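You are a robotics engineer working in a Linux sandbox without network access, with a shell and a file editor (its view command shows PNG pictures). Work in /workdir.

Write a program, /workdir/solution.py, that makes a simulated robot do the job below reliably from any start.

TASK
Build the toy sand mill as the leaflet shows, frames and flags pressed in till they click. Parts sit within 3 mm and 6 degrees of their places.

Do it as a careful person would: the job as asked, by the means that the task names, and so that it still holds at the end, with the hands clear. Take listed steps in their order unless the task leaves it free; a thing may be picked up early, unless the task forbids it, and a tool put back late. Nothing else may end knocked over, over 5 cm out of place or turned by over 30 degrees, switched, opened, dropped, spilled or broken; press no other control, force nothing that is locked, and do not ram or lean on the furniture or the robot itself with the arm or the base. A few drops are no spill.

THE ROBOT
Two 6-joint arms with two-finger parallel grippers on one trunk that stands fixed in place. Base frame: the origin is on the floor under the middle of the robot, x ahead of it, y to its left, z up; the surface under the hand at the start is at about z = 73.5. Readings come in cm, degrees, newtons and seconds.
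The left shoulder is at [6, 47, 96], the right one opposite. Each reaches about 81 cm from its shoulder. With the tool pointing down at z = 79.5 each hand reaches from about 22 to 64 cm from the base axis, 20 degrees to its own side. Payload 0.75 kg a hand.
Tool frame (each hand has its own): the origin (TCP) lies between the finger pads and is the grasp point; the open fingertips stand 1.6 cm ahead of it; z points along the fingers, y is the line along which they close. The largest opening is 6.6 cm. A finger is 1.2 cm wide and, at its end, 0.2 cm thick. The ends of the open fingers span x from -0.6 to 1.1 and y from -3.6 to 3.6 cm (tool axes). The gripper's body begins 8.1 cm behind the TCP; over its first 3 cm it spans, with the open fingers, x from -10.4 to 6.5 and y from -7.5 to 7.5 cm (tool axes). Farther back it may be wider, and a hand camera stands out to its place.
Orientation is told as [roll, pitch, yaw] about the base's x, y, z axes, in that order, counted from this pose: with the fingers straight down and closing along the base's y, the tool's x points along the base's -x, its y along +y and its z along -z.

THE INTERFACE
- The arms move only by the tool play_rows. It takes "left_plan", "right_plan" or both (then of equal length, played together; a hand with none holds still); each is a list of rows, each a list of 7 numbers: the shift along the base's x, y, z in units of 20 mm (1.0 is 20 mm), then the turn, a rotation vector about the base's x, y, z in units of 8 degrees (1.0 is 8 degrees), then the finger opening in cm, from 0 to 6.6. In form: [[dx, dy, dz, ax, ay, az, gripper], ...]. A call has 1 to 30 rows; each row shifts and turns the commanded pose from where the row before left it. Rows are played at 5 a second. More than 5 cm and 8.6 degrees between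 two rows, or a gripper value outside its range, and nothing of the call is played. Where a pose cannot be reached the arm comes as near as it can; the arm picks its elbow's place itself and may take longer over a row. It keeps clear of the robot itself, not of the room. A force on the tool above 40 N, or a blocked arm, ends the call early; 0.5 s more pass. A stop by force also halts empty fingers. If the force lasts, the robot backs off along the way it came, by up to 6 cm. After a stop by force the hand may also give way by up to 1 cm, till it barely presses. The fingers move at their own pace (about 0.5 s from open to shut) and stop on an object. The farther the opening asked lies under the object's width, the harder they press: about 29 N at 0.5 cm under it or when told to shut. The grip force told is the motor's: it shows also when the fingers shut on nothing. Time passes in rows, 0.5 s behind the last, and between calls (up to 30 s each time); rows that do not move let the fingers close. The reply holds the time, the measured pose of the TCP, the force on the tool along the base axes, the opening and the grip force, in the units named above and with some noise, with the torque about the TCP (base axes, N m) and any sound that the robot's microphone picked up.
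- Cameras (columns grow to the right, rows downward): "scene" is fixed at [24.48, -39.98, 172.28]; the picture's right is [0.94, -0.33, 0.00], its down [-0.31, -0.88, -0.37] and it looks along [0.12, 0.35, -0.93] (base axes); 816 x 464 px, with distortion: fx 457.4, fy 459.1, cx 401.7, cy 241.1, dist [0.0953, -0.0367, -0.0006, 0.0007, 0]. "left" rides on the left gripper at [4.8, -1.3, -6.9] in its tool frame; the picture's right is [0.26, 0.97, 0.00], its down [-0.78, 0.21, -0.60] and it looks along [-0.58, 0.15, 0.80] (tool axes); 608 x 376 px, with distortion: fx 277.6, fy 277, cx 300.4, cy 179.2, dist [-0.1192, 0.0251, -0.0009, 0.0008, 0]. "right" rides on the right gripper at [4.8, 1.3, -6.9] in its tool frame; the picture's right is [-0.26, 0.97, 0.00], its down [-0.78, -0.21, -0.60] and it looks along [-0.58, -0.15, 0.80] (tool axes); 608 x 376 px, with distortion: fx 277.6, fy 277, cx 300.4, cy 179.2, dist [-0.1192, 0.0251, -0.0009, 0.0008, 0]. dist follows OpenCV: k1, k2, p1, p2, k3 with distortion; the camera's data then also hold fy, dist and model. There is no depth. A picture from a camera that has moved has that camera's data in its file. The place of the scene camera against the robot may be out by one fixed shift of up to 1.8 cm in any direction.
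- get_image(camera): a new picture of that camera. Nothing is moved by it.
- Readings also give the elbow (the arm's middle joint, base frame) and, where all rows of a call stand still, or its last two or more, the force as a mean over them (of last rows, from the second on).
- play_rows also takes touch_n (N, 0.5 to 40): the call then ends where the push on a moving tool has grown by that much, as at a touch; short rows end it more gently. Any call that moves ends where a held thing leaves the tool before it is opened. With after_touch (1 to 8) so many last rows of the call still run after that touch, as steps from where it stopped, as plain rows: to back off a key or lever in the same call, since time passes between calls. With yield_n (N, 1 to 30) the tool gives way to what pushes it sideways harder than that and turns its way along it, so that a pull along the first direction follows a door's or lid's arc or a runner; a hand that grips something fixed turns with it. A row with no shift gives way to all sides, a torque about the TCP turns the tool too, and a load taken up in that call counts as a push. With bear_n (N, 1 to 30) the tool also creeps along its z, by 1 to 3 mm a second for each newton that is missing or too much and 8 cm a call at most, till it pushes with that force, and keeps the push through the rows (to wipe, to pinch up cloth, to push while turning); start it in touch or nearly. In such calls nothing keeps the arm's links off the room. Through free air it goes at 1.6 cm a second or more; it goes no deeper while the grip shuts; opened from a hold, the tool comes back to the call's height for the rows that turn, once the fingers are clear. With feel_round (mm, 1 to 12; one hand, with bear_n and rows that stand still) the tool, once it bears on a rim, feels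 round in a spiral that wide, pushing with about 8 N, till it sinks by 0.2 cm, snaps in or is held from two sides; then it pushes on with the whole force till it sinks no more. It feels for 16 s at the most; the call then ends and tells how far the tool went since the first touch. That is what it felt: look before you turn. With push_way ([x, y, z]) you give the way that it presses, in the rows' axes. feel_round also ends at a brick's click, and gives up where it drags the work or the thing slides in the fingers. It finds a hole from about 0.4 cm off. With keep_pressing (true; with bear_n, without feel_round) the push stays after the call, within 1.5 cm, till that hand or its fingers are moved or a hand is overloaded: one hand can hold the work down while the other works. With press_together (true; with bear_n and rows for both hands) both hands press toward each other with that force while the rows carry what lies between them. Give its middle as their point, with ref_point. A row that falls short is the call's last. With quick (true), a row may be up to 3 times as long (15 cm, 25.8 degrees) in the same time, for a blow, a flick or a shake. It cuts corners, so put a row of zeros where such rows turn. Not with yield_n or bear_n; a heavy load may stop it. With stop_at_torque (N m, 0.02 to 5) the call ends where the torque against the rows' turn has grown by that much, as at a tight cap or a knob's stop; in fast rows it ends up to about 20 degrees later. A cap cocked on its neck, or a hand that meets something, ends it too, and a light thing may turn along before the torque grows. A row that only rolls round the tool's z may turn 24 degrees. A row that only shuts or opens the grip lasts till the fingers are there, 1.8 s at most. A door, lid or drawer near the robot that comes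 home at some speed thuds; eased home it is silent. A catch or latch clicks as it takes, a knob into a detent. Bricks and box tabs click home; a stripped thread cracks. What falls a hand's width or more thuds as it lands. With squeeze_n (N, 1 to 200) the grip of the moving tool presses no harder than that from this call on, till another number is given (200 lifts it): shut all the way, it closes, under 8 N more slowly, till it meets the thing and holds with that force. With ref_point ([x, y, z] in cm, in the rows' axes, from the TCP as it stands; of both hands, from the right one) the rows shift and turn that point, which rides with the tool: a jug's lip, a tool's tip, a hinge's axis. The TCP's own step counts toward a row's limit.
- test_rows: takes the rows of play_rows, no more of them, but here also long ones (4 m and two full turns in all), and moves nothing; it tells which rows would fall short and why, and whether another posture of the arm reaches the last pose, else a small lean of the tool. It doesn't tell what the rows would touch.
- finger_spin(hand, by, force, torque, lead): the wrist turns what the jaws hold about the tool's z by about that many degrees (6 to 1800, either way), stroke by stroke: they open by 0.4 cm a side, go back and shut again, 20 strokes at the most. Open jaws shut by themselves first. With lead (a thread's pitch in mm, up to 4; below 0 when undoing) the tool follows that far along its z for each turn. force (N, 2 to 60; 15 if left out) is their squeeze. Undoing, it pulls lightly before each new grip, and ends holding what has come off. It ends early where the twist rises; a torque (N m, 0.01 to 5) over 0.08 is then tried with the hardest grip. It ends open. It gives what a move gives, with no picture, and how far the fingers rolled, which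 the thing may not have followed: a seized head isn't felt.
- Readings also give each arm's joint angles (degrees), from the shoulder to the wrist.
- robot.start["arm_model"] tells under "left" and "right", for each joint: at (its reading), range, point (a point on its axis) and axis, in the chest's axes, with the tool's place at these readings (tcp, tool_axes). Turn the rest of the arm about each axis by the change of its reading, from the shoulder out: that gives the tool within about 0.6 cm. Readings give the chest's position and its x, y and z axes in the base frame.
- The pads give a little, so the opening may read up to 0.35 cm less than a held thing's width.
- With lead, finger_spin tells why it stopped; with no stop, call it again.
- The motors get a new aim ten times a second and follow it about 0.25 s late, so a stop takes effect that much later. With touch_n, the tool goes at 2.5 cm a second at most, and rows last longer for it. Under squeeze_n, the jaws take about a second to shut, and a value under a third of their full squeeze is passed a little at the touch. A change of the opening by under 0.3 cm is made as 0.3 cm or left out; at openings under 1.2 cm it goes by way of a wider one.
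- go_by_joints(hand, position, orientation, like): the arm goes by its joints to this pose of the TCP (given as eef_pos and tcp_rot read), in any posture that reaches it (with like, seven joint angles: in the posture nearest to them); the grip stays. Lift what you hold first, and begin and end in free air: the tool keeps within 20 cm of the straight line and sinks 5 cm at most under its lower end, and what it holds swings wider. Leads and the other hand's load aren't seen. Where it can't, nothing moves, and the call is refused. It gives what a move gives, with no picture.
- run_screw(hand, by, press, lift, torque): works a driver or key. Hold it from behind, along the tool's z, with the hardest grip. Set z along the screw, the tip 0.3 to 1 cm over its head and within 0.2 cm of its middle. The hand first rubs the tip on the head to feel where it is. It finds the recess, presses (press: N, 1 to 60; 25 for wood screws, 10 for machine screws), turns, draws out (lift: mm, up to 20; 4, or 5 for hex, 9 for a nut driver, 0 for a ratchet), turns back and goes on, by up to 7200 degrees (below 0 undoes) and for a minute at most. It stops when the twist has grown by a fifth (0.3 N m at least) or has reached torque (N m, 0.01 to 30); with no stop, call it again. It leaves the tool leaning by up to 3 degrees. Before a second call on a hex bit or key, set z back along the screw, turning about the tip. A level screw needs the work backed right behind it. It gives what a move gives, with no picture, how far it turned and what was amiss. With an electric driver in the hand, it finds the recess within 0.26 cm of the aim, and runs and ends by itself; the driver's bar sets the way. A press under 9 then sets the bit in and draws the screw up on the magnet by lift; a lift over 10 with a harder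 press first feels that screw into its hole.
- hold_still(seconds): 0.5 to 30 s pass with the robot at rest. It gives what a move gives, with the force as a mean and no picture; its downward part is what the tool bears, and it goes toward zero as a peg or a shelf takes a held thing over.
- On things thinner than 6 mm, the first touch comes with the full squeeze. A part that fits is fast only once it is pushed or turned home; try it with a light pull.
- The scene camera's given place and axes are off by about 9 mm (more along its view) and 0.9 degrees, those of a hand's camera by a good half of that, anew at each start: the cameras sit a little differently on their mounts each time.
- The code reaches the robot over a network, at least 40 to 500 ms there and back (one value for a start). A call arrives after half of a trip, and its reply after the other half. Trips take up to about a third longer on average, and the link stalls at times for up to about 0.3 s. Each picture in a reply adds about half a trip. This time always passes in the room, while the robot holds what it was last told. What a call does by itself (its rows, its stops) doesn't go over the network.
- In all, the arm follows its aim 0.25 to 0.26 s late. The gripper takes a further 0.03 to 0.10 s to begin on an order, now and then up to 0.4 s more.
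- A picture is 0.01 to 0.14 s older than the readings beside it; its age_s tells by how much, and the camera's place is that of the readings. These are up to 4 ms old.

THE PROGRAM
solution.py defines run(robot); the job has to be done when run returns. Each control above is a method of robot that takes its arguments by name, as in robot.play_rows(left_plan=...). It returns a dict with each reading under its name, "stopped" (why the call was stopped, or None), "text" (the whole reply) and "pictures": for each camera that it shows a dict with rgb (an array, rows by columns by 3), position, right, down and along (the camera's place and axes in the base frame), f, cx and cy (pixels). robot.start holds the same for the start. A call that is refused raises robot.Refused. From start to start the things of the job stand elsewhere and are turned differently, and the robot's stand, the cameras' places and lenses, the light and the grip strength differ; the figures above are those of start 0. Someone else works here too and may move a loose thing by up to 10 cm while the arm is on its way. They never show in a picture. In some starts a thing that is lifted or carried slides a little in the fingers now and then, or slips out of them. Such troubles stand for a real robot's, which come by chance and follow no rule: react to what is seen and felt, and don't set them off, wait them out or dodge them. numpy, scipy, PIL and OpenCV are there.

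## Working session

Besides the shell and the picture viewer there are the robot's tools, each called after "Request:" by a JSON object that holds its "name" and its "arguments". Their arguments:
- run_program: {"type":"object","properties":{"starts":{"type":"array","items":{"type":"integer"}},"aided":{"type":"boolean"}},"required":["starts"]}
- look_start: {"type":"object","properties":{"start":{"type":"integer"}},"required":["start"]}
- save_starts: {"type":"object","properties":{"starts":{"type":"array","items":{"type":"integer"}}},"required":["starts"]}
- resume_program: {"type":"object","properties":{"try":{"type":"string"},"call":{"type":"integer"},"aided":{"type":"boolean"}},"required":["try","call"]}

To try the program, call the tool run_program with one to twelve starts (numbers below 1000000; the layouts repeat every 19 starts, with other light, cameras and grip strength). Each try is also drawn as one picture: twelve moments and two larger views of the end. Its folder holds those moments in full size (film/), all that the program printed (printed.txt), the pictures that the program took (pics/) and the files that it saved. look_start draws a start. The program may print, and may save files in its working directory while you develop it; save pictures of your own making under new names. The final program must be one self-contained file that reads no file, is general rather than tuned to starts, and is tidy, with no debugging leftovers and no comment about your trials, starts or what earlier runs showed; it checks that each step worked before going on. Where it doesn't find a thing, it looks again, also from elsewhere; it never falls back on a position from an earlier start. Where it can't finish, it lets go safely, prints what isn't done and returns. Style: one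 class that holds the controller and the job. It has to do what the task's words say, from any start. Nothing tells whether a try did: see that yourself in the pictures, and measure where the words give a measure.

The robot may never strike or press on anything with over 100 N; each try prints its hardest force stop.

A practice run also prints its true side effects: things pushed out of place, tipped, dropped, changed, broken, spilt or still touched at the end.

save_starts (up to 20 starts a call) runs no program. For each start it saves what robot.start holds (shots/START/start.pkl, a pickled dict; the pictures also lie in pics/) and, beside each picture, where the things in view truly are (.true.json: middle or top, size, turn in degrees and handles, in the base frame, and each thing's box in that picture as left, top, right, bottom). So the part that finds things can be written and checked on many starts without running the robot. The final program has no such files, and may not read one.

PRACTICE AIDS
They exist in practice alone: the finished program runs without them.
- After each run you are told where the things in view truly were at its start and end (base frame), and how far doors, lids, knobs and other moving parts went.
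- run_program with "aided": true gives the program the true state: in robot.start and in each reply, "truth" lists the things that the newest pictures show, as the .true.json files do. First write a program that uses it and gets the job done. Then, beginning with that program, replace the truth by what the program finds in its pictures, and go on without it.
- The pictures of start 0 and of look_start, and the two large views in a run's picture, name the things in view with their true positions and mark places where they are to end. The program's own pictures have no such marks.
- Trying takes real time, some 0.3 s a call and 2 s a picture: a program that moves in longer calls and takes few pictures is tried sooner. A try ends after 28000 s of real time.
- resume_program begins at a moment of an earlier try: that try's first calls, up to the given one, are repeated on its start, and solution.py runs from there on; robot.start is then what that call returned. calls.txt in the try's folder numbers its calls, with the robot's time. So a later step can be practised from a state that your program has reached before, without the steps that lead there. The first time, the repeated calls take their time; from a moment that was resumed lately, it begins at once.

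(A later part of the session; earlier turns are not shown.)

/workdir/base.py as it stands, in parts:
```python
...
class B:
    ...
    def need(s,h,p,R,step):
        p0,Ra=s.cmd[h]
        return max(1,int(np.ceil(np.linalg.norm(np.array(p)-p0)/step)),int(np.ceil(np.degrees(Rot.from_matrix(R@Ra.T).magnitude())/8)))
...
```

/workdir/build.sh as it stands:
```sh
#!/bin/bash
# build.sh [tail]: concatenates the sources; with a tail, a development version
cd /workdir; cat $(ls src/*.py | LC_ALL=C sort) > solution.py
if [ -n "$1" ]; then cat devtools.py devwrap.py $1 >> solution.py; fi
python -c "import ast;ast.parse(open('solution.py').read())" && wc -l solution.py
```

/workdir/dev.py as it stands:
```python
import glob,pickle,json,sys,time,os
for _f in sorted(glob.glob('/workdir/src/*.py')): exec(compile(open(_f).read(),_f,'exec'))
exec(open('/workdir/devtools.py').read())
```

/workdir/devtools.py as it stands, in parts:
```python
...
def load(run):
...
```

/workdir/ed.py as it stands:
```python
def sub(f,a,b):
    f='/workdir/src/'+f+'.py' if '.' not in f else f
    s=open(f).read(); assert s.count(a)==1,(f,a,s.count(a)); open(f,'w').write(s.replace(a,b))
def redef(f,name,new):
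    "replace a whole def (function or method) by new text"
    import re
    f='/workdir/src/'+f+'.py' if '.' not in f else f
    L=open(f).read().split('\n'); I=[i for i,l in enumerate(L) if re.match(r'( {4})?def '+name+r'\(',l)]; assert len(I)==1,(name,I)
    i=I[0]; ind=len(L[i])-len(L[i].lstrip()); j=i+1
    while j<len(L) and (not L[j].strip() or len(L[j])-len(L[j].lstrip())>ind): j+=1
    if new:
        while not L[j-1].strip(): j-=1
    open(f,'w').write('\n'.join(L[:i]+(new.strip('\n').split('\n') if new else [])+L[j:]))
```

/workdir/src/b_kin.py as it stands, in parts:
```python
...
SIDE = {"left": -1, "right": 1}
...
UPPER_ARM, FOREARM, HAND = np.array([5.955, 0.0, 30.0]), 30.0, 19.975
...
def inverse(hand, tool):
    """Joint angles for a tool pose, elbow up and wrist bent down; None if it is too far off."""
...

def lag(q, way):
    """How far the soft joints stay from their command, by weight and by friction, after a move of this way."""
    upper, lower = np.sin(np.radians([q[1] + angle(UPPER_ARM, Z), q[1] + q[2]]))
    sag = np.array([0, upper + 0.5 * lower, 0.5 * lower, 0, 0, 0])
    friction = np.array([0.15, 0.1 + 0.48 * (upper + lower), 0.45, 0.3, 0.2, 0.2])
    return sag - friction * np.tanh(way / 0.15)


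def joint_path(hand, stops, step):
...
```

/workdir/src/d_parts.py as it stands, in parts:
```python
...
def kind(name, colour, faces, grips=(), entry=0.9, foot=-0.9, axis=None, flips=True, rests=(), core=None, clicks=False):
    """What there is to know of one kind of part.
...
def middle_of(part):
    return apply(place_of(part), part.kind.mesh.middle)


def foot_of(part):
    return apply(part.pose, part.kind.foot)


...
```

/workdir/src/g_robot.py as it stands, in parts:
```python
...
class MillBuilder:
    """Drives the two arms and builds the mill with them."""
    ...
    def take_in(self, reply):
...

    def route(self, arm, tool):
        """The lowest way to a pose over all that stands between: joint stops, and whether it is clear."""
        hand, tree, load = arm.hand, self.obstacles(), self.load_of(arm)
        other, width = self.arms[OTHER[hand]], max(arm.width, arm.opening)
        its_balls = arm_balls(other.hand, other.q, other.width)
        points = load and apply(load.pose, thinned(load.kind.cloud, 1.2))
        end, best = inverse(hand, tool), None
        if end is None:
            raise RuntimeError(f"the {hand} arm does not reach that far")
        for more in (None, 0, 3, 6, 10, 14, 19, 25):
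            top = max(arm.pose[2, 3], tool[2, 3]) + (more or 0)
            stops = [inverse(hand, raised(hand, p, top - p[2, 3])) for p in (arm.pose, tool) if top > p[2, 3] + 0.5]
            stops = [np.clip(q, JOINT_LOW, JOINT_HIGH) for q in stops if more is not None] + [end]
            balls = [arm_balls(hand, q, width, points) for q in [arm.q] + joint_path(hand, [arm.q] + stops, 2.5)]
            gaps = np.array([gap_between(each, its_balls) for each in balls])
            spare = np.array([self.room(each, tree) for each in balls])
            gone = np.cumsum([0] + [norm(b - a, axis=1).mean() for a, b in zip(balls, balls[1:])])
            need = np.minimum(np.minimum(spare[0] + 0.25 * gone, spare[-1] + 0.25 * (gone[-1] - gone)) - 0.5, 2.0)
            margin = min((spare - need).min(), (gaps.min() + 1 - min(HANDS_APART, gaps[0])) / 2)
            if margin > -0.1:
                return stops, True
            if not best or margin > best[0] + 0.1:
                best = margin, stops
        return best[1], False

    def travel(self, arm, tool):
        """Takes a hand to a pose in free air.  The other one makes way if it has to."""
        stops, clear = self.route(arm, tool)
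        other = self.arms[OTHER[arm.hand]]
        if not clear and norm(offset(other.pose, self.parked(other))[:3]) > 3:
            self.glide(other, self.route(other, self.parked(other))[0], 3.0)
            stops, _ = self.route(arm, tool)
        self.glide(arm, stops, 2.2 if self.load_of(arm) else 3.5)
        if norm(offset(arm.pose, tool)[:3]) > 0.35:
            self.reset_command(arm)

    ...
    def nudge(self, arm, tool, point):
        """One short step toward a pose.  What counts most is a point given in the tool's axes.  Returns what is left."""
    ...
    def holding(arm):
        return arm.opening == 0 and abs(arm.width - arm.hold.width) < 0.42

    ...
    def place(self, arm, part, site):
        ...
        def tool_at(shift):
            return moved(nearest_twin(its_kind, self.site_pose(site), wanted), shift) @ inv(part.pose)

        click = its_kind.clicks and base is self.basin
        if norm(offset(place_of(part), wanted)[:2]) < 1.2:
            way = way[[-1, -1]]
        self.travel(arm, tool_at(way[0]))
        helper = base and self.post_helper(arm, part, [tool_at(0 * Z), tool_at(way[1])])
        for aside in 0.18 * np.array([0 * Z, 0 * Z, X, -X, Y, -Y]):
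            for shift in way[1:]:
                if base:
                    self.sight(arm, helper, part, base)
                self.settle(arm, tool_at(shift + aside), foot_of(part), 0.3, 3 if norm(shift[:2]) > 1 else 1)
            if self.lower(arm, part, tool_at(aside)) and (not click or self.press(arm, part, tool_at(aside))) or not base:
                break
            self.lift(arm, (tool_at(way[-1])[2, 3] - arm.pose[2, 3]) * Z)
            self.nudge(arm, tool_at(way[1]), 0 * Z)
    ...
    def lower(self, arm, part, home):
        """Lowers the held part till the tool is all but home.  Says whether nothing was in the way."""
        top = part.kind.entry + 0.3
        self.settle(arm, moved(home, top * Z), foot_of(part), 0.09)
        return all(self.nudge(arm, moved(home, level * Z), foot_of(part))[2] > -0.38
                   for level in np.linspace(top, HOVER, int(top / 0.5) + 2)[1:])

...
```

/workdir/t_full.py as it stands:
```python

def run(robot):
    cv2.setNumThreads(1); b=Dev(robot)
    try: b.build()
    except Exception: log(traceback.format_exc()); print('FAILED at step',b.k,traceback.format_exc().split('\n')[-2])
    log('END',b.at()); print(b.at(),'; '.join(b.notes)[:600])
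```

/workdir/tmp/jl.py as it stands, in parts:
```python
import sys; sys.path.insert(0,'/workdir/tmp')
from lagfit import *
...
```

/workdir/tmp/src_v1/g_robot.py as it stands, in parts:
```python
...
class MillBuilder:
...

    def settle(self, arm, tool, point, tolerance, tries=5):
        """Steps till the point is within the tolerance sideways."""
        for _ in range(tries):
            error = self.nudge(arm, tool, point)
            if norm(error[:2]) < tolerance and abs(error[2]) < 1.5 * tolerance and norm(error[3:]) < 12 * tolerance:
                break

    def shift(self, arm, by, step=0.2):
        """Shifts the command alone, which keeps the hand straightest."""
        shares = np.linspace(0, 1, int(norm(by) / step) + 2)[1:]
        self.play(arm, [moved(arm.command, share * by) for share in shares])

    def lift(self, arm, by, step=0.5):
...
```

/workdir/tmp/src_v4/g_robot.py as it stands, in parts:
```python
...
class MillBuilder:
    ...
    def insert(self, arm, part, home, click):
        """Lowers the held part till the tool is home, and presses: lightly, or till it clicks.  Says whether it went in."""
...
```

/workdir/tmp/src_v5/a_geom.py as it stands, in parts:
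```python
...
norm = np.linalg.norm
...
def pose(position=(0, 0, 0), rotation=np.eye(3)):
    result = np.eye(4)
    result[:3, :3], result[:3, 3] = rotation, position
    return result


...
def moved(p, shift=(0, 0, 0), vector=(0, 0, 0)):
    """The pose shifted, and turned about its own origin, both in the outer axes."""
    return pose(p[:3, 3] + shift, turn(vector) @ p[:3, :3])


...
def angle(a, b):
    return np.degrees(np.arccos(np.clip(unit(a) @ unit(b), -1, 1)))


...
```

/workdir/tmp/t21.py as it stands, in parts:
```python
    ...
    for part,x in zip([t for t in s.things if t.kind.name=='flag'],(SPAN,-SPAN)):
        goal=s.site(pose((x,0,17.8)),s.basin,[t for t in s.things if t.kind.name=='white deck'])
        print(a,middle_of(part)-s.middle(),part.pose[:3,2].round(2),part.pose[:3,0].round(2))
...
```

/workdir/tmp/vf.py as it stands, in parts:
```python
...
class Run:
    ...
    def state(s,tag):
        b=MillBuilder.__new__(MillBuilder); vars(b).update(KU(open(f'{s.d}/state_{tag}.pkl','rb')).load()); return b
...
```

Request:
{"name": "run_program", "arguments": {"starts": [0,1,2,3,4,5], "aided": true}}

```text
start 0: the program ran to its end; ended at 413 s after 358 calls; force stops 0; side effects: none; picture: runs/021_start0/film.png
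truly, at the start (base frame, cm): blue mill basin middle [46.7, -7.2, 74.3], turned -16.0 degrees; pink catch cup middle [42.4, 12.7, 75.3], turned -171.0 degrees; large yellow wheel middle [34.6, -27.7, 78.1], turned -90.0 degrees; green mill deck middle [31.9, 24.0, 75.0], turned 103.0 degrees; small purple wheel middle [44.1, -27.7, 77.4], turned -90.0 degrees; white mill deck middle [44.1, 29.7, 75.0], turned -95.0 degrees; red mill funnel middle [35.5, -39.5, 77.2], turned -90.0 degrees; yellow mill sieve middle [48.2, -40.4, 75.7], turned 5.0 degrees; tall red frame middle [53.0, 27.2, 79.6], turned -90.0 degrees; tall red frame middle [53.0, 15.6, 79.6], turned -90.0 degrees; short orange frame middle [53.0, 21.4, 78.5], turned -90.0 degrees; short orange frame middle [53.0, 9.8, 78.5], turned -90.0 degrees; green flag middle [58.4, -36.1, 74.5], turned 7.0 degrees; green flag middle [42.8, -44.4, 74.4], turned 34.0 degrees; frame board middle [44.0, 18.5, 74.5], turned -90.0 degrees; wheel board middle [44.0, -32.5, 76.0], turned -90.0 degrees
truly, at the end (base frame, cm): blue mill basin middle [46.7, -7.2, 74.3], turned -16.0 degrees; pink catch cup middle [42.4, 12.7, 75.3], turned -171.0 degrees; large yellow wheel middle [34.6, -27.7, 78.1], turned -90.0 degrees; green mill deck middle [31.9, 24.0, 75.0], turned 103.0 degrees; small purple wheel middle [44.1, -27.7, 77.4], turned -90.0 degrees; white mill deck middle [44.1, 29.7, 75.0], turned -95.0 degrees; red mill funnel middle [35.5, -39.5, 77.2], turned -90.0 degrees; yellow mill sieve middle [48.2, -40.4, 75.7], turned 5.0 degrees; tall red frame middle [53.0, 27.2, 79.6], turned -90.0 degrees; tall red frame middle [53.0, 15.6, 79.6], turned -90.0 degrees; short orange frame middle [53.0, 21.4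, 78.5], turned -90.0 degrees; short orange frame middle [53.0, 9.8, 78.5], turned -90.0 degrees; green flag middle [58.4, -36.1, 74.5], turned 7.0 degrees; green flag middle [42.8, -44.4, 74.4], turned 34.0 degrees; frame board middle [44.0, 18.5, 74.5], turned -90.0 degrees; wheel board middle [44.0, -32.5, 76.0], turned -90.0 degrees

start 1: the program ran to its end; ended at 346 s after 326 calls; force stops 0; side effects: none; picture: runs/021_start1/film.png
truly, at the start (base frame, cm): blue mill basin middle [49.7, -7.0, 74.3], turned -28.0 degrees; pink catch cup middle [45.9, 7.3, 75.3], turned 28.0 degrees; large yellow wheel middle [40.3, -26.7, 78.1], turned -93.0 degrees; green mill deck middle [38.9, 18.4, 75.0], turned 139.0 degrees; small purple wheel middle [49.8, -27.2, 77.4], turned -93.0 degrees; white mill deck middle [50.5, 26.0, 75.0], turned -99.0 degrees; red mill funnel middle [40.6, -38.5, 77.2], turned -93.0 degrees; yellow mill sieve middle [59.1, -43.1, 75.7], turned 49.0 degrees; tall red frame middle [58.0, 27.2, 79.6], turned -90.0 degrees; tall red frame middle [58.0, 15.6, 79.6], turned -90.0 degrees; short orange frame middle [58.0, 21.4, 78.5], turned -90.0 degrees; short orange frame middle [58.0, 9.8, 78.5], turned -90.0 degrees; green flag middle [64.2, -31.4, 74.8], turned -176.0 degrees; green flag middle [48.1, -50.0, 73.9], turned -139.0 degrees; wheel board middle [49.5, -32.0, 76.0], turned -93.0 degrees; frame board middle [49.0, 18.5, 74.5], turned -90.0 degrees
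truly, at the end (base frame, cm): blue mill basin middle [49.7, -7.0, 74.3], turned -28.0 degrees; pink catch cup middle [45.9, 7.3, 75.3], turned 28.0 degrees; large yellow wheel middle [40.3, -26.7, 78.1], turned -93.0 degrees; green mill deck middle [38.9, 18.4, 75.0], turned 139.0 degrees; small purple wheel middle [49.8, -27.2, 77.4], turned -93.0 degrees; white mill deck middle [50.5, 26.0, 75.0], turned -99.0 degrees; red mill funnel middle [40.6, -38.5, 77.2], turned -93.0 degrees; yellow mill sieve middle [59.1, -43.1, 75.7], turned 49.0 degrees; tall red frame middle [58.0, 27.2, 79.6], turned -90.0 degrees; tall red frame middle [58.0, 15.6, 79.6], turned -90.0 degrees; short orange frame middle [58.0, 21.4, 78.5], turned -90.0 degrees; short orange frame middle [58.0, 9.8, 78.5], turned -90.0 degrees; green flag middle [48.1, -50.0, 73.9], turned -139.0 degrees; frame board middle [49.0, 18.5, 74.5], turned -90.0 degrees; wheel board middle [49.5, -32.0, 76.0], turned -93.0 degrees

start 2: the program ran to its end; ended at 394 s after 349 calls; force stops 0; side effects: none; picture: runs/021_start2/film.png
truly, at the start (base frame, cm): blue mill basin middle [44.5, -6.4, 74.3], turned 162.0 degrees; pink catch cup middle [33.0, 9.0, 75.3], turned 155.0 degrees; large yellow wheel middle [33.0, -30.3, 78.1], turned -84.0 degrees; green mill deck middle [31.7, 23.7, 75.0], turned -93.0 degrees; small purple wheel middle [42.5, -29.4, 77.4], turned -84.0 degrees; white mill deck middle [40.7, 23.2, 75.0], turned -93.0 degrees; red mill funnel middle [53.6, -46.7, 76.0], turned -107.0 degrees; yellow mill sieve middle [41.0, -47.9, 75.3], turned -84.0 degrees; tall red frame middle [50.9, 26.8, 79.6], turned -93.0 degrees; tall red frame middle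 [50.2, 15.2, 79.6], turned -93.0 degrees; short orange frame middle [50.5, 21.0, 78.5], turned -93.0 degrees; short orange frame middle [49.9, 9.4, 78.5], turned -93.0 degrees; green flag middle [55.8, -22.4, 74.3], turned 36.0 degrees; green flag middle [49.8, -35.4, 74.8], turned -172.0 degrees; frame board middle [41.4, 18.7, 74.5], turned -93.0 degrees; wheel board middle [42.9, -34.2, 76.0], turned -84.0 degrees
truly, at the end (base frame, cm): blue mill basin middle [44.5, -6.4, 74.3], turned 162.0 degrees; pink catch cup middle [33.0, 9.0, 75.3], turned 155.0 degrees; large yellow wheel middle [33.0, -30.3, 78.1], turned -84.0 degrees; green mill deck middle [31.7, 23.7, 75.0], turned -93.0 degrees; white mill deck middle [40.7, 23.2, 75.0], turned -93.0 degrees; red mill funnel middle [53.6, -46.7, 76.0], turned -107.0 degrees; yellow mill sieve middle [41.0, -47.9, 75.3], turned -84.0 degrees; tall red frame middle [50.9, 26.8, 79.6], turned -93.0 degrees; tall red frame middle [50.2, 15.2, 79.6], turned -93.0 degrees; short orange frame middle [50.5, 21.0, 78.5], turned -93.0 degrees; short orange frame middle [49.9, 9.4, 78.5], turned -93.0 degrees; green flag middle [55.8, -22.4, 74.3], turned 36.0 degrees; frame board middle [41.4, 18.7, 74.5], turned -93.0 degrees; wheel board middle [42.9, -34.2, 76.0], turned -84.0 degrees; sand mill leaflet middle [76.2, 0.5, 86.8], turned -89.0 degrees

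start 3: the program ran to its end; ended at 373 s after 344 calls; force stops 0; side effects: none; picture: runs/021_start3/film.png
truly, at the start (base frame, cm): blue mill basin middle [47.7, 3.9, 74.3], turned 29.0 degrees; pink catch cup middle [31.2, 21.0, 75.3], turned -144.0 degrees; large yellow wheel middle [34.6, -17.7, 78.1], turned -90.0 degrees; green mill deck middle [33.4, 32.3, 75.0], turned -48.0 degrees; small purple wheel middle [44.1, -17.7, 77.4], turned -90.0 degrees; white mill deck middle [43.0, 33.0, 75.0], turned -90.0 degrees; red mill funnel middle [47.6, -38.1, 76.0], turned 115.0 degrees; yellow mill sieve middle [38.3, -34.6, 75.6], turned 122.0 degrees; tall red frame middle [53.0, 37.2, 79.6], turned -90.0 degrees; tall red frame middle [53.0, 25.6, 79.6], turned -90.0 degrees; short orange frame middle [53.0, 31.4, 78.5], turned -90.0 degrees; short orange frame middle [53.0, 19.8, 78.5], turned -90.0 degrees; green flag middle [54.8, -13.4, 74.7], turned -178.0 degrees; green flag middle [53.2, -29.9, 74.8], turned 108.0 degrees; frame board middle [44.0, 28.5, 74.5], turned -90.0 degrees; wheel board middle [44.0, -22.5, 76.0], turned -90.0 degrees
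truly, at the end (base frame, cm): blue mill basin middle [47.7, 3.9, 74.3], turned 29.0 degrees; pink catch cup middle [31.2, 21.0, 75.3], turned -144.0 degrees; large yellow wheel middle [34.6, -17.7, 78.1], turned -90.0 degrees; green mill deck middle [33.4, 32.3, 75.0], turned -48.0 degrees; small purple wheel middle [44.1, -17.7, 77.4], turned -90.0 degrees; white mill deck middle [43.0, 33.0, 75.0], turned -90.0 degrees; red mill funnel middle [47.6, -38.1, 76.0], turned 115.0 degrees; yellow mill sieve middle [38.3, -34.6, 75.6], turned 122.0 degrees; tall red frame middle [53.0, 37.2, 79.6], turned -90.0 degrees; tall red frame middle [53.0, 25.6, 79.6], turned -90.0 degrees; short orange frame middle [53.0, 31.4, 78.5], turned -90.0 degrees; short orange frame middle [53.0, 19.8, 78.5], turned -90.0 degrees; green flag middle [54.8, -13.4, 74.7], turned -178.0 degrees; wheel board middle [44.0, -22.5, 76.0], turned -90.0 degrees; frame board middle [44.0, 28.5, 74.5], turned -90.0 degrees; sand mill leaflet middle [73.8, 8.6, 86.8], turned -86.0 degrees

start 4: the program ran to its end; ended at 402 s after 383 calls; force stops 0; side effects: none; picture: runs/021_start4/film.png
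truly, at the start (base frame, cm): blue mill basin middle [52.5, -5.8, 74.3], turned 63.0 degrees; pink catch cup middle [45.1, 10.6, 75.3], turned 170.0 degrees; large yellow wheel middle [35.9, -28.8, 78.1], turned -91.0 degrees; green mill deck middle [35.7, 25.3, 75.0], turned 94.0 degrees; small purple wheel middle [45.4, -29.0, 77.4], turned -91.0 degrees; white mill deck middle [46.9, 34.2, 74.6], turned -26.0 degrees; red mill funnel middle [36.6, -40.6, 77.2], turned -91.0 degrees; yellow mill sieve middle [48.0, -42.2, 75.7], turned 148.0 degrees; tall red frame middle [53.0, 27.2, 79.6], turned -90.0 degrees; tall red frame middle [53.0, 15.6, 79.6], turned -90.0 degrees; short orange frame middle [53.0, 21.4, 78.5], turned -90.0 degrees; short orange frame middle [53.0, 9.8, 78.5], turned -90.0 degrees; green flag middle [62.8, -35.3, 73.9], turned 174.0 degrees; green flag middle [55.1, -39.1, 78.9], turned -91.0 degrees; frame board middle [44.0, 18.5, 74.5], turned -90.0 degrees; wheel board middle [45.2, -33.8, 76.0], turned -91.0 degrees
truly, at the end (base frame, cm): blue mill basin middle [52.5, -5.8, 74.3], turned 63.0 degrees; pink catch cup middle [45.1, 10.6, 75.3], turned 170.0 degrees; large yellow wheel middle [35.9, -28.8, 78.1], turned -91.0 degrees; green mill deck middle [35.7, 25.3, 75.0], turned 94.0 degrees; white mill deck middle [46.9, 34.2, 74.6], turned -26.0 degrees; red mill funnel middle [36.6, -40.6, 77.2], turned -91.0 degrees; tall red frame middle [53.0, 27.2, 79.6], turned -90.0 degrees; tall red frame middle [53.0, 15.6, 79.6], turned -90.0 degrees; short orange frame middle [53.0, 21.4, 78.5], turned -90.0 degrees; short orange frame middle [53.0, 9.8, 78.5], turned -90.0 degrees; green flag middle [62.8, -35.3, 73.9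], turned 174.0 degrees; green flag middle [55.1, -39.1, 78.9], turned -91.0 degrees; frame board middle [44.0, 18.5, 74.5], turned -90.0 degrees; wheel board middle [45.2, -33.8, 76.0], turned -91.0 degrees

start 5: the program ran to its end; ended at 404 s after 376 calls; force stops 0; side effects: none; picture: runs/021_start5/film.png
truly, at the start (base frame, cm): blue mill basin middle [39.8, -10.7, 74.3], turned -77.0 degrees; pink catch cup middle [36.4, 4.9, 75.3], turned -131.0 degrees; large yellow wheel middle [29.2, -35.7, 78.1], turned -90.0 degrees; green mill deck middle [26.3, 19.1, 75.0], turned -94.0 degrees; small purple wheel middle [38.7, -35.6, 77.4], turned -90.0 degrees; white mill deck middle [35.3, 18.5, 75.0], turned -94.0 degrees; red mill funnel middle [30.3, -47.5, 77.2], turned -90.0 degrees; yellow mill sieve middle [40.2, -53.2, 75.4], turned -133.0 degrees; tall red frame middle [45.6, 21.9, 79.6], turned -94.0 degrees; tall red frame middle [44.7, 10.3, 79.6], turned -94.0 degrees; short orange frame middle [45.1, 16.1, 78.5], turned -94.0 degrees; short orange frame middle [44.3, 4.6, 78.5], turned -94.0 degrees; green flag middle [52.6, -46.0, 74.6], turned 7.0 degrees; green flag middle [49.9, -51.1, 74.6], turned 3.0 degrees; wheel board middle [38.7, -40.4, 76.0], turned -90.0 degrees; frame board middle [35.9, 13.9, 74.5], turned -94.0 degrees
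truly, at the end (base frame, cm): blue mill basin middle [39.8, -10.7, 74.3], turned -77.0 degrees; pink catch cup middle [36.4, 4.9, 75.3], turned -131.0 degrees; large yellow wheel middle [29.2, -35.7, 78.1], turned -90.0 degrees; green mill deck middle [26.3, 19.1, 75.0], turned -94.0 degrees; small purple wheel middle [38.7, -35.6, 77.4], turned -90.0 degrees; white mill deck middle [35.3, 18.5, 75.0], turned -94.0 degrees; red mill funnel middle [30.3, -47.5, 77.2], turned -90.0 degrees; yellow mill sieve middle [40.2, -53.2, 75.4], turned -133.0 degrees; tall red frame middle [45.6, 21.9, 79.6], turned -94.0 degrees; tall red frame middle [44.7, 10.3, 79.6], turned -94.0 degrees; short orange frame middle [45.1, 16.1, 78.5], turned -94.0 degrees; short orange frame middle [44.3, 4.6, 78.5], turned -94.0 degrees; green flag middle [52.6, -46.0, 74.6], turned 7.0 degrees; green flag middle [49.9, -51.1, 74.6], turned 3.0 degrees; frame board middle [35.9, 13.9, 74.5], turned -94.0 degrees; sand mill leaflet middle [72.0, -20.0, 86.8], turned -81.0 degrees
```

```bash
cd /workdir && cat > tmp/jv.py <<'E'
import sys; sys.path.insert(0,'/workdir')
from dev import *
O=[o for f in sorted(glob.glob('/workdir/runs/%s*/id.pkl'%sys.argv[1])) for o in pickle.load(open(f,'rb'))]
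for name,sel in (('left',lambda o:o[0]=='left'),('flag',lambda o:o[0]=='right' and o[1]<3),('rest',lambda o:o[0]=='right' and o[1]>=3)):
  for V in range(4):
    E=np.array([o[3] for o in O if sel(o) and o[2]==V]); r=norm(E[:,:,:2],axis=2)*100
    print(name,V,'mean',r.mean(0).round().astype(int),'p90',np.percentile(r,90,0).round().astype(int),'z',(100*E[:,[2,7,8,9,10],2].mean(0)).round(),'rot %.2f'%norm(E[:,7:,3:],axis=2).mean())
E
python tmp/jv.py 021
```

```text
left 0 mean [13 13 10  9  8  7  7  6  8  9  9] p90 [23 20 19 18 19 12 11  9 14 15 15] z [8. 1. 3. 1. 4.] rot 0.33
left 1 mean [11 11 13 11 10 10  9  9  8  8  9] p90 [21 19 23 19 16 17 15 14 12 13 15] z [ -7.  -7. -11.  -7.  -5.] rot 0.44
left 2 mean [12 11 12 10  8  6  7  5  8  8 10] p90 [19 22 20 17 13 10 13  8 15 14 17] z [ 5.  1.  1. -2. -0.] rot 0.40
left 3 mean [10 11 11  9  8  8  6  6  8  8  7] p90 [16 22 16 16 13 20  9  8 13 12 12] z [ -7.  -5.  -5.  -4. -11.] rot 0.37
flag 0 mean [12 11 12 10  8  8  8  8  8 11 11] p90 [21 18 18 16 13 12 13 15 14 17 17] z [ 1.  2.  3.  7. 13.] rot 0.42
flag 1 mean [11 13 16 12  8  8  8  7  9  9  9] p90 [16 18 24 19 14 17 17 15 17 14 15] z [-10.  -9.   1.  -2.   1.] rot 0.35
flag 2 mean [10 12 14  9  8  6  6  5 10  9 10] p90 [17 18 24 13 13 11  9  7 22 16 16] z [ 1. -2.  7. -0.  9.] rot 0.36
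flag 3 mean [11 11 10  9  8  6  6  7  8  7  8] p90 [18 22 20 15 15 12  9 14 13 13 11] z [-12. -10.  -6.  -1.  -0.] rot 0.37
rest 0 mean [15 10 11  8  6  6  5  5  6  7  8] p90 [26 13 17 15 11 14 11  9 10 11 13] z [6. 3. 2. 6. 3.] rot 0.35
rest 1 mean [14 12 12  9  7  7  6  6  7  7  7] p90 [24 20 18 14 13 11 11 11 11 16 10] z [-7. -6. -3. -8. -7.] rot 0.27
rest 2 mean [10 10 10  8  6  5  4  3  7  8  8] p90 [16 13 17 13 12  9  9  6  9 15 10] z [8. 1. 1. 2. 5.] rot 0.32
rest 3 mean [13 12 10 10 10  9  8  6  7  7  8] p90 [24 21 17 12 17 20 13 14 12 11 12] z [-8. -6. -4. -6. -4.] rot 0.27
```

```bash
cd /workdir && cat > tmp/e10.py <<'E'
import sys; sys.path.insert(0,'/workdir')
from ed import *
redef('b_kin','lag','''
def lag(q, way):
    """How far the soft joints stay from their command, by weight and by friction, after a move of this way."""
    upper, lower, roll, bend = np.sin(np.radians([q[1] + angle(UPPER_ARM, Z), q[1] + q[2], q[3], q[4]]))
    sag = np.array([0, 0.85 * upper + 0.67 * lower, 0.62 * lower, -0.34 * lower * roll * bend, 0, 0])
    friction = np.array([0.13, 0.14 + 0.46 * (upper + lower), 0.4, 0.17, 0.15, 0.12])
    return sag - friction * np.tanh(way / 0.1)
''')
redef('g_robot','settle','''
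    def settle(self, arm, tool, point, tolerance, tries=5):
        """Steps till the point is within the tolerance and the hand is straight.  Where the joints stick, it aims beyond."""
        beyond, last = 0 * Z, 0 * Z
        for _ in range(tries):
            error = self.nudge(arm, moved(tool, beyond), point)
            aside = (error[:3] - beyond) * (1, 1, 0)
            if norm(aside) < tolerance and abs(error[2]) < 0.25 and norm(error[3:]) < 1:
                break
            stuck = norm(aside - last) < 0.5 * norm(last)
            beyond, last = np.clip(beyond + 0.8 * aside, -0.25, 0.25) * stuck, aside
''')
sub('g_robot','0.18 * np.array([0 * Z, 0 * Z, X, -X, Y, -Y])','0.13 * np.array([0 * Z, 0 * Z, 0 * Z, X, -X, Y, -Y])')
sub('g_robot','foot_of(part), 0.09)','foot_of(part), 0.075, 6)')
E
python tmp/e10.py; grep -n -B3 -A2 "route not clear" runs/020_start11/log.txt | grep -E "travel|route" | cut -c1-150; grep -c "route not clear" runs/019*/log.txt
cat > tmp/rt.py <<'E'
import sys; sys.path.insert(0,'/workdir/tmp')
from vf import *
r=Run(sys.argv[1]); s=r.state(sys.argv[2]); n0,n1=map(int,sys.argv[3:5]); h=sys.argv[5]; arm=s.arms[h]; s.snaps=s.pops=0
MillBuilder.take_in(s,r.R[n1][2]); tool=arm.pose; MillBuilder.take_in(s,r.R[n0][2]); arm.opening=arm.width
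import inspect,textwrap
src=open('/workdir/src/g_robot.py').read(); src=src[src.index('    def route'):src.index('    def travel')].replace("            if margin > -0.1","            print(more,round(margin,1),spare.round(1),need.round(1),gaps.min())\n            if margin > -0.1")
exec(textwrap.dedent(src))
if len(sys.argv)>6: s.things=[t for t in s.things if not(t.kind.name==sys.argv[6] and norm(middle_of(t)-arm.pose[:3,3])<8)]
print(arm.q.round(),inverse(h,tool).round()); route(s,arm,tool)
E
python tmp/rt.py 020_start11 plan0 13 15 right flag
```

```text
15:   route not clear r [ 53.9 -20.8  84. ] yaw101 tilt46 roll-1
16:   route not clear r [ 53.9 -20.8  84. ] yaw101 tilt46 roll-1
17-  travel [16 t543 cpu8] r [ 53.9 -20.8  84. ] yaw101 tilt46 roll-1 q [  14.   46.   73.   50.   68. -111.] err 0.2 0.8
18-  travel [17 t547 cpu8] l [52.2 -0.4 83.8] yaw-90 tilt40 roll0 q [ 37.  58.  47.  39.  55. -70.] err 0.3 0.3
109:   route not clear r [ 53.5 -20.5  81.5] yaw89 tilt47 roll0
110:   route not clear r [ 53.5 -20.5  81.5] yaw89 tilt47 roll0
111-  travel [117 t692 cpu31] r [ 53.5 -20.5  81.5] yaw89 tilt47 roll0 q [  14.   44.   84.   59.   55. -111.] err 0.3 0.5
112-  travel [119 t696 cpu31] l [52.1 -0.5 83.9] yaw-90 tilt40 roll0 q [ 37.  58.  47.  39.  55. -71.] err 0.3 0.4
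runs/019_start11/log.txt:6
runs/019_start12/log.txt:8
runs/019_start20/log.txt:15
runs/019_start21/log.txt:23
runs/019_start22/log.txt:6
runs/019_start25/log.txt:9
runs/019_start27/log.txt:7
runs/019_start7/log.txt:9Traceback (most recent call last):
  File "/workdir/tmp/rt.py", line 4, in <module>
    MillBuilder.take_in(s,r.R[n1][2]); tool=arm.pose; MillBuilder.take_in(s,r.R[n0][2]); arm.opening=arm.width
                                                      ~~~~~~~~~~~~~~~~~~~^^^^^^^^^^^^^^
  File "/workdir/src/g_robot.py", line 58, in take_in
    self.set_joints(arm, self.told_tool(reply, hand))
                         ~~~~~~~~~~~~~~^^^^^^^^^^^^^
  File "/workdir/src/g_robot.py", line 32, in told_tool
    rotation = Rotation.from_euler("xyz", reply[hand + "_tcp_rot"], degrees=True).as_matrix()
                                          ~~~~~^^^^^^^^^^^^^^^^^^^
KeyError: 'left_tcp_rot'
```

```bash
cd /workdir && python tmp/rt.py 020_start11 plan0 12 16 right flag | sed 's/  */ /g' | tr -d '\n' | sed 's/\] \([0-9]*\.[0-9]\)[0-9]\{10,15\}/] \1\n/g' | cut -c1-420 | sed -n '1p;3p;5p;7p'
```

```text
[ -1. 37. 112. 72. 53. 20.] [ 14. 46. 73. 50. 68. -111.]None -5.2 [ 1. 0.4 -0. -0.7 -2.1 -3.3 -3.4 -3.3 -2.3 -1.2 -0.1 -0.5 -0.3 0.1 0.2 0.9 1.7 2. 2.4 2.7 3. 3.4 3.9 4.4 5. ] [0.5 0.7 0.9 1.1 1.3 1.5 1.7 1.9 2. 2. 2. 2. 2. 2. 2. 2. 2. 2. 2. 2. 2. 2. 2. 2. 2. ] 18.4
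 -0.3 [1. 0.8 2.3 3.8 4. 2.3 2.2 1.8 2.4 3. 3.7 3.9 3.2 2.2 2. 2.1 2. 2. 2.1 2.2 2.4 2.7 3.2 4.2 5.2 5.5 5.8 6.3 6.8 5.9 5. ] [0.5 1.1 1.6 2. 2. 2. 2. 2. 2. 2. 2. 2. 2. 2. 2. 2. 2. 2. 2. 2. 2. 2. 2. 2. 2. 2. 2. 2. 2. 2. 2. ] 17.2
0 -0.3 [1. 0.8 2.4 3.8 4. 4.3 5.8 5.9 6.2 6.5 6.7 6.8 7. 7.2 7.4 7.6 7.8 8. 8.2 8.4 8.6 8.9 9.1 9.3 9.7 9.7 9.8 9.7 9.4 9.1 8.9 8.8 6.6 6.7 6.8 5. ] [0.5 1.1 1.7 2. 2. 2. 2. 2. 2. 2. 2. 2. 2. 2. 2. 2. 2. 2. 2. 2. 2. 2. 2. 2. 2. 2. 2. 2. 2. 2. 2. 2. 2. 2. 2. 2. ] 15.8
9 -0.4 [ 1. 0.7 2.5 3.7 3.9 4.2 5.8 5.9 5.9 5.9 5.9 5.9 6.3 6.5 6.6 6.7 6.8 6.9 7. 7.2 7.3 7.5 7.6 7.8 8. 8.2 8.4 8.6 8.9 9.1 9.4 9.6 9.9 10.2 10.4 10.7 11. 11.2 10.6 8.3 6.7 6.8 6.8 5. ] [0.5 1.1 1.7 2. 2. 2. 2. 2. 2. 2. 2. 2. 2. 2. 2. 2. 2. 2. 2. 2. 2. 2. 2. 2. 2. 2. 2. 2. 2. 2. 2. 2. 2. 2. 2. 2. 2. 2. 2. 2. 2. 2. 2. 2. ] 15.1
```

```bash
cd /workdir && python - <<'E'
from dev import *
import collections
C=collections.Counter()
for d in glob.glob('runs/01[4-9]*')+glob.glob('runs/020*'):
    for r in load(d)[1:]:
        if r[0]=='play_rows':
            for h in SIDE:
                if r[2][h+'_width']<0.35: C[d[5:],r[2][h+'_width']]+=1
print(sorted(C.items()))
E
sed -i 's/^        goal=s.site(pose((x,0,17.8))/        part.pose=squared(part.pose,Z) if part.pose[2,2]<.7 else part.pose\n&/' tmp/t21.py; python tmp/t21.py 019_start20 018_start13 018_start14 018_start17 018_start8| sed 's/  */ /g'
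```

```text
[(('018_start1', 0.0), 3), (('019_start12', 0.0), 1), (('019_start21', 0.0), 6), (('020_start11', 0.1), 72)]
019_start20 [ -1.5 -43.19 0.56] [ 0.66 -0.75 -0.06] [-0.75 -0.66 0. ]
 r [ 48.4 -49.2 75.2] yaw130 tilt48 roll-15 c9.6 -> [ 59.6 -35.9 77.9] yaw102 tilt-45 roll0 c3.4 VIA 3s h1.4
 r [ 58.4 -37. 83.2] yaw-3 tilt20 roll0 c0.3 -> [41.6 -9.2 99. ] yaw135 tilt20 roll-0 c1.4 [ 39. 35. 53. 20. 93. -95.] 0s h6.4
019_start20 [ 16.12 -24.56 0.6 ] [-0.11 0.99 -0.06] [ 0.99 0.11 -0. ]
 r [ 65. -33.1 75.4] yaw97 tilt-3 roll-15 c5.2 -> [ 44.4 -49.1 75.4] yaw-44 tilt-2 roll-15 c2.9 VIA 9s h1.9
 r [ 44.8 -50. 74.8] yaw-45 tilt-47 roll-0 c1.8 -> [ 59.8 -28.1 78.4] yaw-48 tilt45 roll0 c2.3 VIA 4s h1.8
 r [ 59.3 -29.6 83.2] yaw42 tilt20 roll0 c0.3 -> [35.7 -3.2 99. ] yaw135 tilt20 roll-0 c1.3 [ 48. 35. 54. 20. 90. -86.] 0s h6.4
018_start13 [ -1.09 -31.01 1.31] [ 0.64 0.76 -0.1 ] [ 0.76 -0.64 0. ]
 r [ 41.5 -27.7 76.2] yaw50 tilt-36 roll-0 c2.1 -> [ 53.3 -25.7 78.1] yaw-44 tilt60 roll0 c7.1 VIA 2s h1.9
 r [ 53. -27.4 83.2] yaw46 tilt20 roll0 c0.3 -> [38.7 -3.6 98.8] yaw133 tilt20 roll-0 c1.4 [ 46. 39. 47. 20. 93. -86.] 0s h6.4
018_start13 [ 15.06 -17. 1.36] [-0.92 -0.3 0.23] [-0.31 0.95 0. ]
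 r [ 59.7 -14.5 75.5] yaw-162 tilt-32 roll-0 c3.1 -> [ 53.4 -17.5 78.4] yaw-44 tilt45 roll0 c2.3 VIA 3s h1.8
 r [ 52.9 -19. 83.2] yaw46 tilt20 roll0 c0.3 -> [33. 2.5 98.8] yaw133 tilt20 roll-0 c1.8 [ 55. 43. 40. 20. 92. -77.] 0s h6.4
018_start14 [ -1.55 -30.58 1.56] [-1. -0.06 -0.06] [ 0.06 -1. 0. ]
 r [ 41.6 -32.4 75.7] yaw-176 tilt-49 roll-0 c7.3 -> [ 50.9 -23.9 78.4] yaw101 tilt45 roll0 c2.5 VIA 4s h1.8
 r [ 49.4 -23.4 83.2] yaw11 tilt20 roll0 c0.3 -> [39.3 -7.4 99.2] yaw136 tilt20 roll1 c1.3 [ 42. 35. 54. 20. 93. -93.] 0s h6.4
018_start14 [ 21.45 -19.17 0.73] [ 1. 0.04 -0.05] [ 0.04 -1. 0. ]
 r [ 61.8 -21.1 75.4] yaw-178 tilt-12 roll0 c3.3 -> [ 43.2 -32.7 76.2] yaw90 tilt-13 roll0 c1.9 VIA 11s h1.3
 r [ 43.2 -34.5 75.7] yaw-90 tilt-47 roll-0 c2.1 -> [ 50.7 -22.4 78.4] yaw-79 tilt45 roll0 c2.5 VIA 4s h1.8
 r [ 49.4 -23.4 83.2] yaw11 tilt20 roll0 c0.3 -> [33.2 -1.6 99.2] yaw136 tilt20 roll1 c1.3 [ 52. 35. 54. 20. 90. -84.] 0s h6.4
018_start17 [ 11.07 -38.22 1.29] [0.84 0.53 0.1 ] [ 0.53 -0.85 0. ]
 r [ 54. -34.6 75.4] yaw31 tilt-24 roll-15 c5.6 -> [ 53.8 -25.7 78.1] yaw-60 tilt60 roll0 c6.9 VIA 3s h1.9
 r [ 53.1 -27.7 83.2] yaw45 tilt30 roll0 c1.1 -> [40.2 -2.9 99.1] yaw136 tilt30 roll1 c3.2 [ 42. 48. 33. 31. 101. -89.] 0s h6.4
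018_start17 [ 17.89 -25.32 0.43] [ 0.58 -0.81 -0.04] [-0.81 -0.58 -0. ]
 r [ 61.9 -20.8 75.4] yaw-55 tilt-2 roll15 c3.0 -> [ 31.5 -43.4 75.4] yaw-1 tilt-2 roll15 c3.2 VIA 11s h1.9
 r [ 32.3 -43. 74.8] yaw0 tilt-47 roll-0 c1.7 -> [ 53.7 -17.6 78.4] yaw-45 tilt45 roll0 c2.3 VIA 3s h1.8
 r [ 53.1 -19.3 83.2] yaw45 tilt30 roll0 c1.1 -> [34.1 2.9 99.1] yaw136 tilt30 roll1 c3.1 [ 51. 48. 33. 30. 96. -82.] 0s h6.4
018_start8 [ -8.19 -40.42 0.61] [-0.98 0.19 -0.04] [-0.19 -0.98 -0. ]
 r [ 38.4 -40.6 74.7] yaw169 tilt-47 roll-0 c8.0 -> [ 58.4 -24.2 81. ] yaw90 tilt45 roll0 c7.1 VIA 3s h4.4
 r [ 57. -23.4 83.2] yaw-0 tilt20 roll0 c0.3 -> [43.8 -7.8 99.1] yaw136 tilt21 roll0 c2.4 [ 39. 45. 36. 21. 101. -94.] 0s h6.4
018_start8 [ 13.03 -17.4 0.82] [ 0.95 -0.29 -0.07] [ 0.29 0.96 -0. ]
 r [ 58.7 -19. 76. ] yaw163 tilt-26 roll0 c3.2 -> [ 43.1 -44.5 75.1] yaw45 tilt-28 roll0 c2.0 VIA 9s h1.3
 r [ 41.6 -46. 74.8] yaw-135 tilt-47 roll-0 c2.6 -> [ 58.4 -24.2 78.4] yaw90 tilt45 roll0 c2.3 VIA 3s h1.8
 r [ 57. -23.4 83.2] yaw-0 tilt20 roll0 c0.3 -> [37.7 -2. 99.2] yaw136 tilt21 roll0 c2.0 [ 48. 43. 39. 21. 97. -86.] 0s h6.4
```

```bash
cd /workdir && python - <<'E'
from dev import *
import collections
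for d in sorted(glob.glob('runs/01[4-9]*')):
    W=[(r[2]['right_width'],r[2]['right_grasp_force']) for r in load(d)[1:] if r[0]=='play_rows' and .2<r[2]['right_width']<.62]
    if W: print(d[5:],np.median(W,0),end='; ')
E
python - <<'E'
from ed import *
sub('g_robot','return arm.opening == 0 and abs(arm.width - arm.hold.width) < 0.42','return arm.opening == 0 and abs(arm.width - arm.hold.width) < 0.42 and arm.width > 0.02')
E
./build.sh t_full.py; rm -rf tmp/src_v6; cp -r src tmp/src_v6
```

```text
014_start15 [ 0.45 33.1 ]; 014_start16 [ 0.45 33.  ]; 014_start4 [ 0.46 33.  ]; 014_start5 [ 0.46 32.95]; 014_start9 [ 0.48 33.  ]; 018_start1 [ 0.48 33.  ]; 018_start13 [ 0.46 33.  ]; 018_start14 [ 0.47 33.  ]; 018_start17 [ 0.48 33.  ]; 018_start3 [ 0.48 30.  ]; 018_start8 [ 0.49 27.  ]; 019_start11 [ 0.45 25.  ]; 019_start12 [ 0.48 24.  ]; 019_start20 [ 0.48 33.  ]; 019_start21 [ 0.47 33.  ]; 019_start22 [ 0.47 33.  ]; 019_start25 [ 0.46 31.  ]; 019_start27 [ 0.46 33.05]; 019_start7 [ 0.43 32.  ]; 2037 solution.py
```

```bash
cd /workdir && ls && ./build.sh t_full.py && wc -l solution.py src/*.py && ls runs | tail -5
```

```text
base.py
build.sh
dev.py
devtools.py
devwrap.py
e1.py
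e2.py
e3.py
e4.py
e5.py
ed.py
kin.py
mkres.sh
par.sh
pics
runs
shapes.py
shots
solution.py
src
start0
t_full.py
t_joint.py
t_survey.py
tmp
2037 solution.py
  2037 solution.py
    80 src/a_geom.py
   103 src/b_kin.py
    92 src/c_mesh.py
    52 src/cc_hand.py
   237 src/d_parts.py
   308 src/e_vision.py
   213 src/f_search.py
   799 src/g_robot.py
  3921 total
021_start1
021_start2
021_start3
021_start4
021_start5
```

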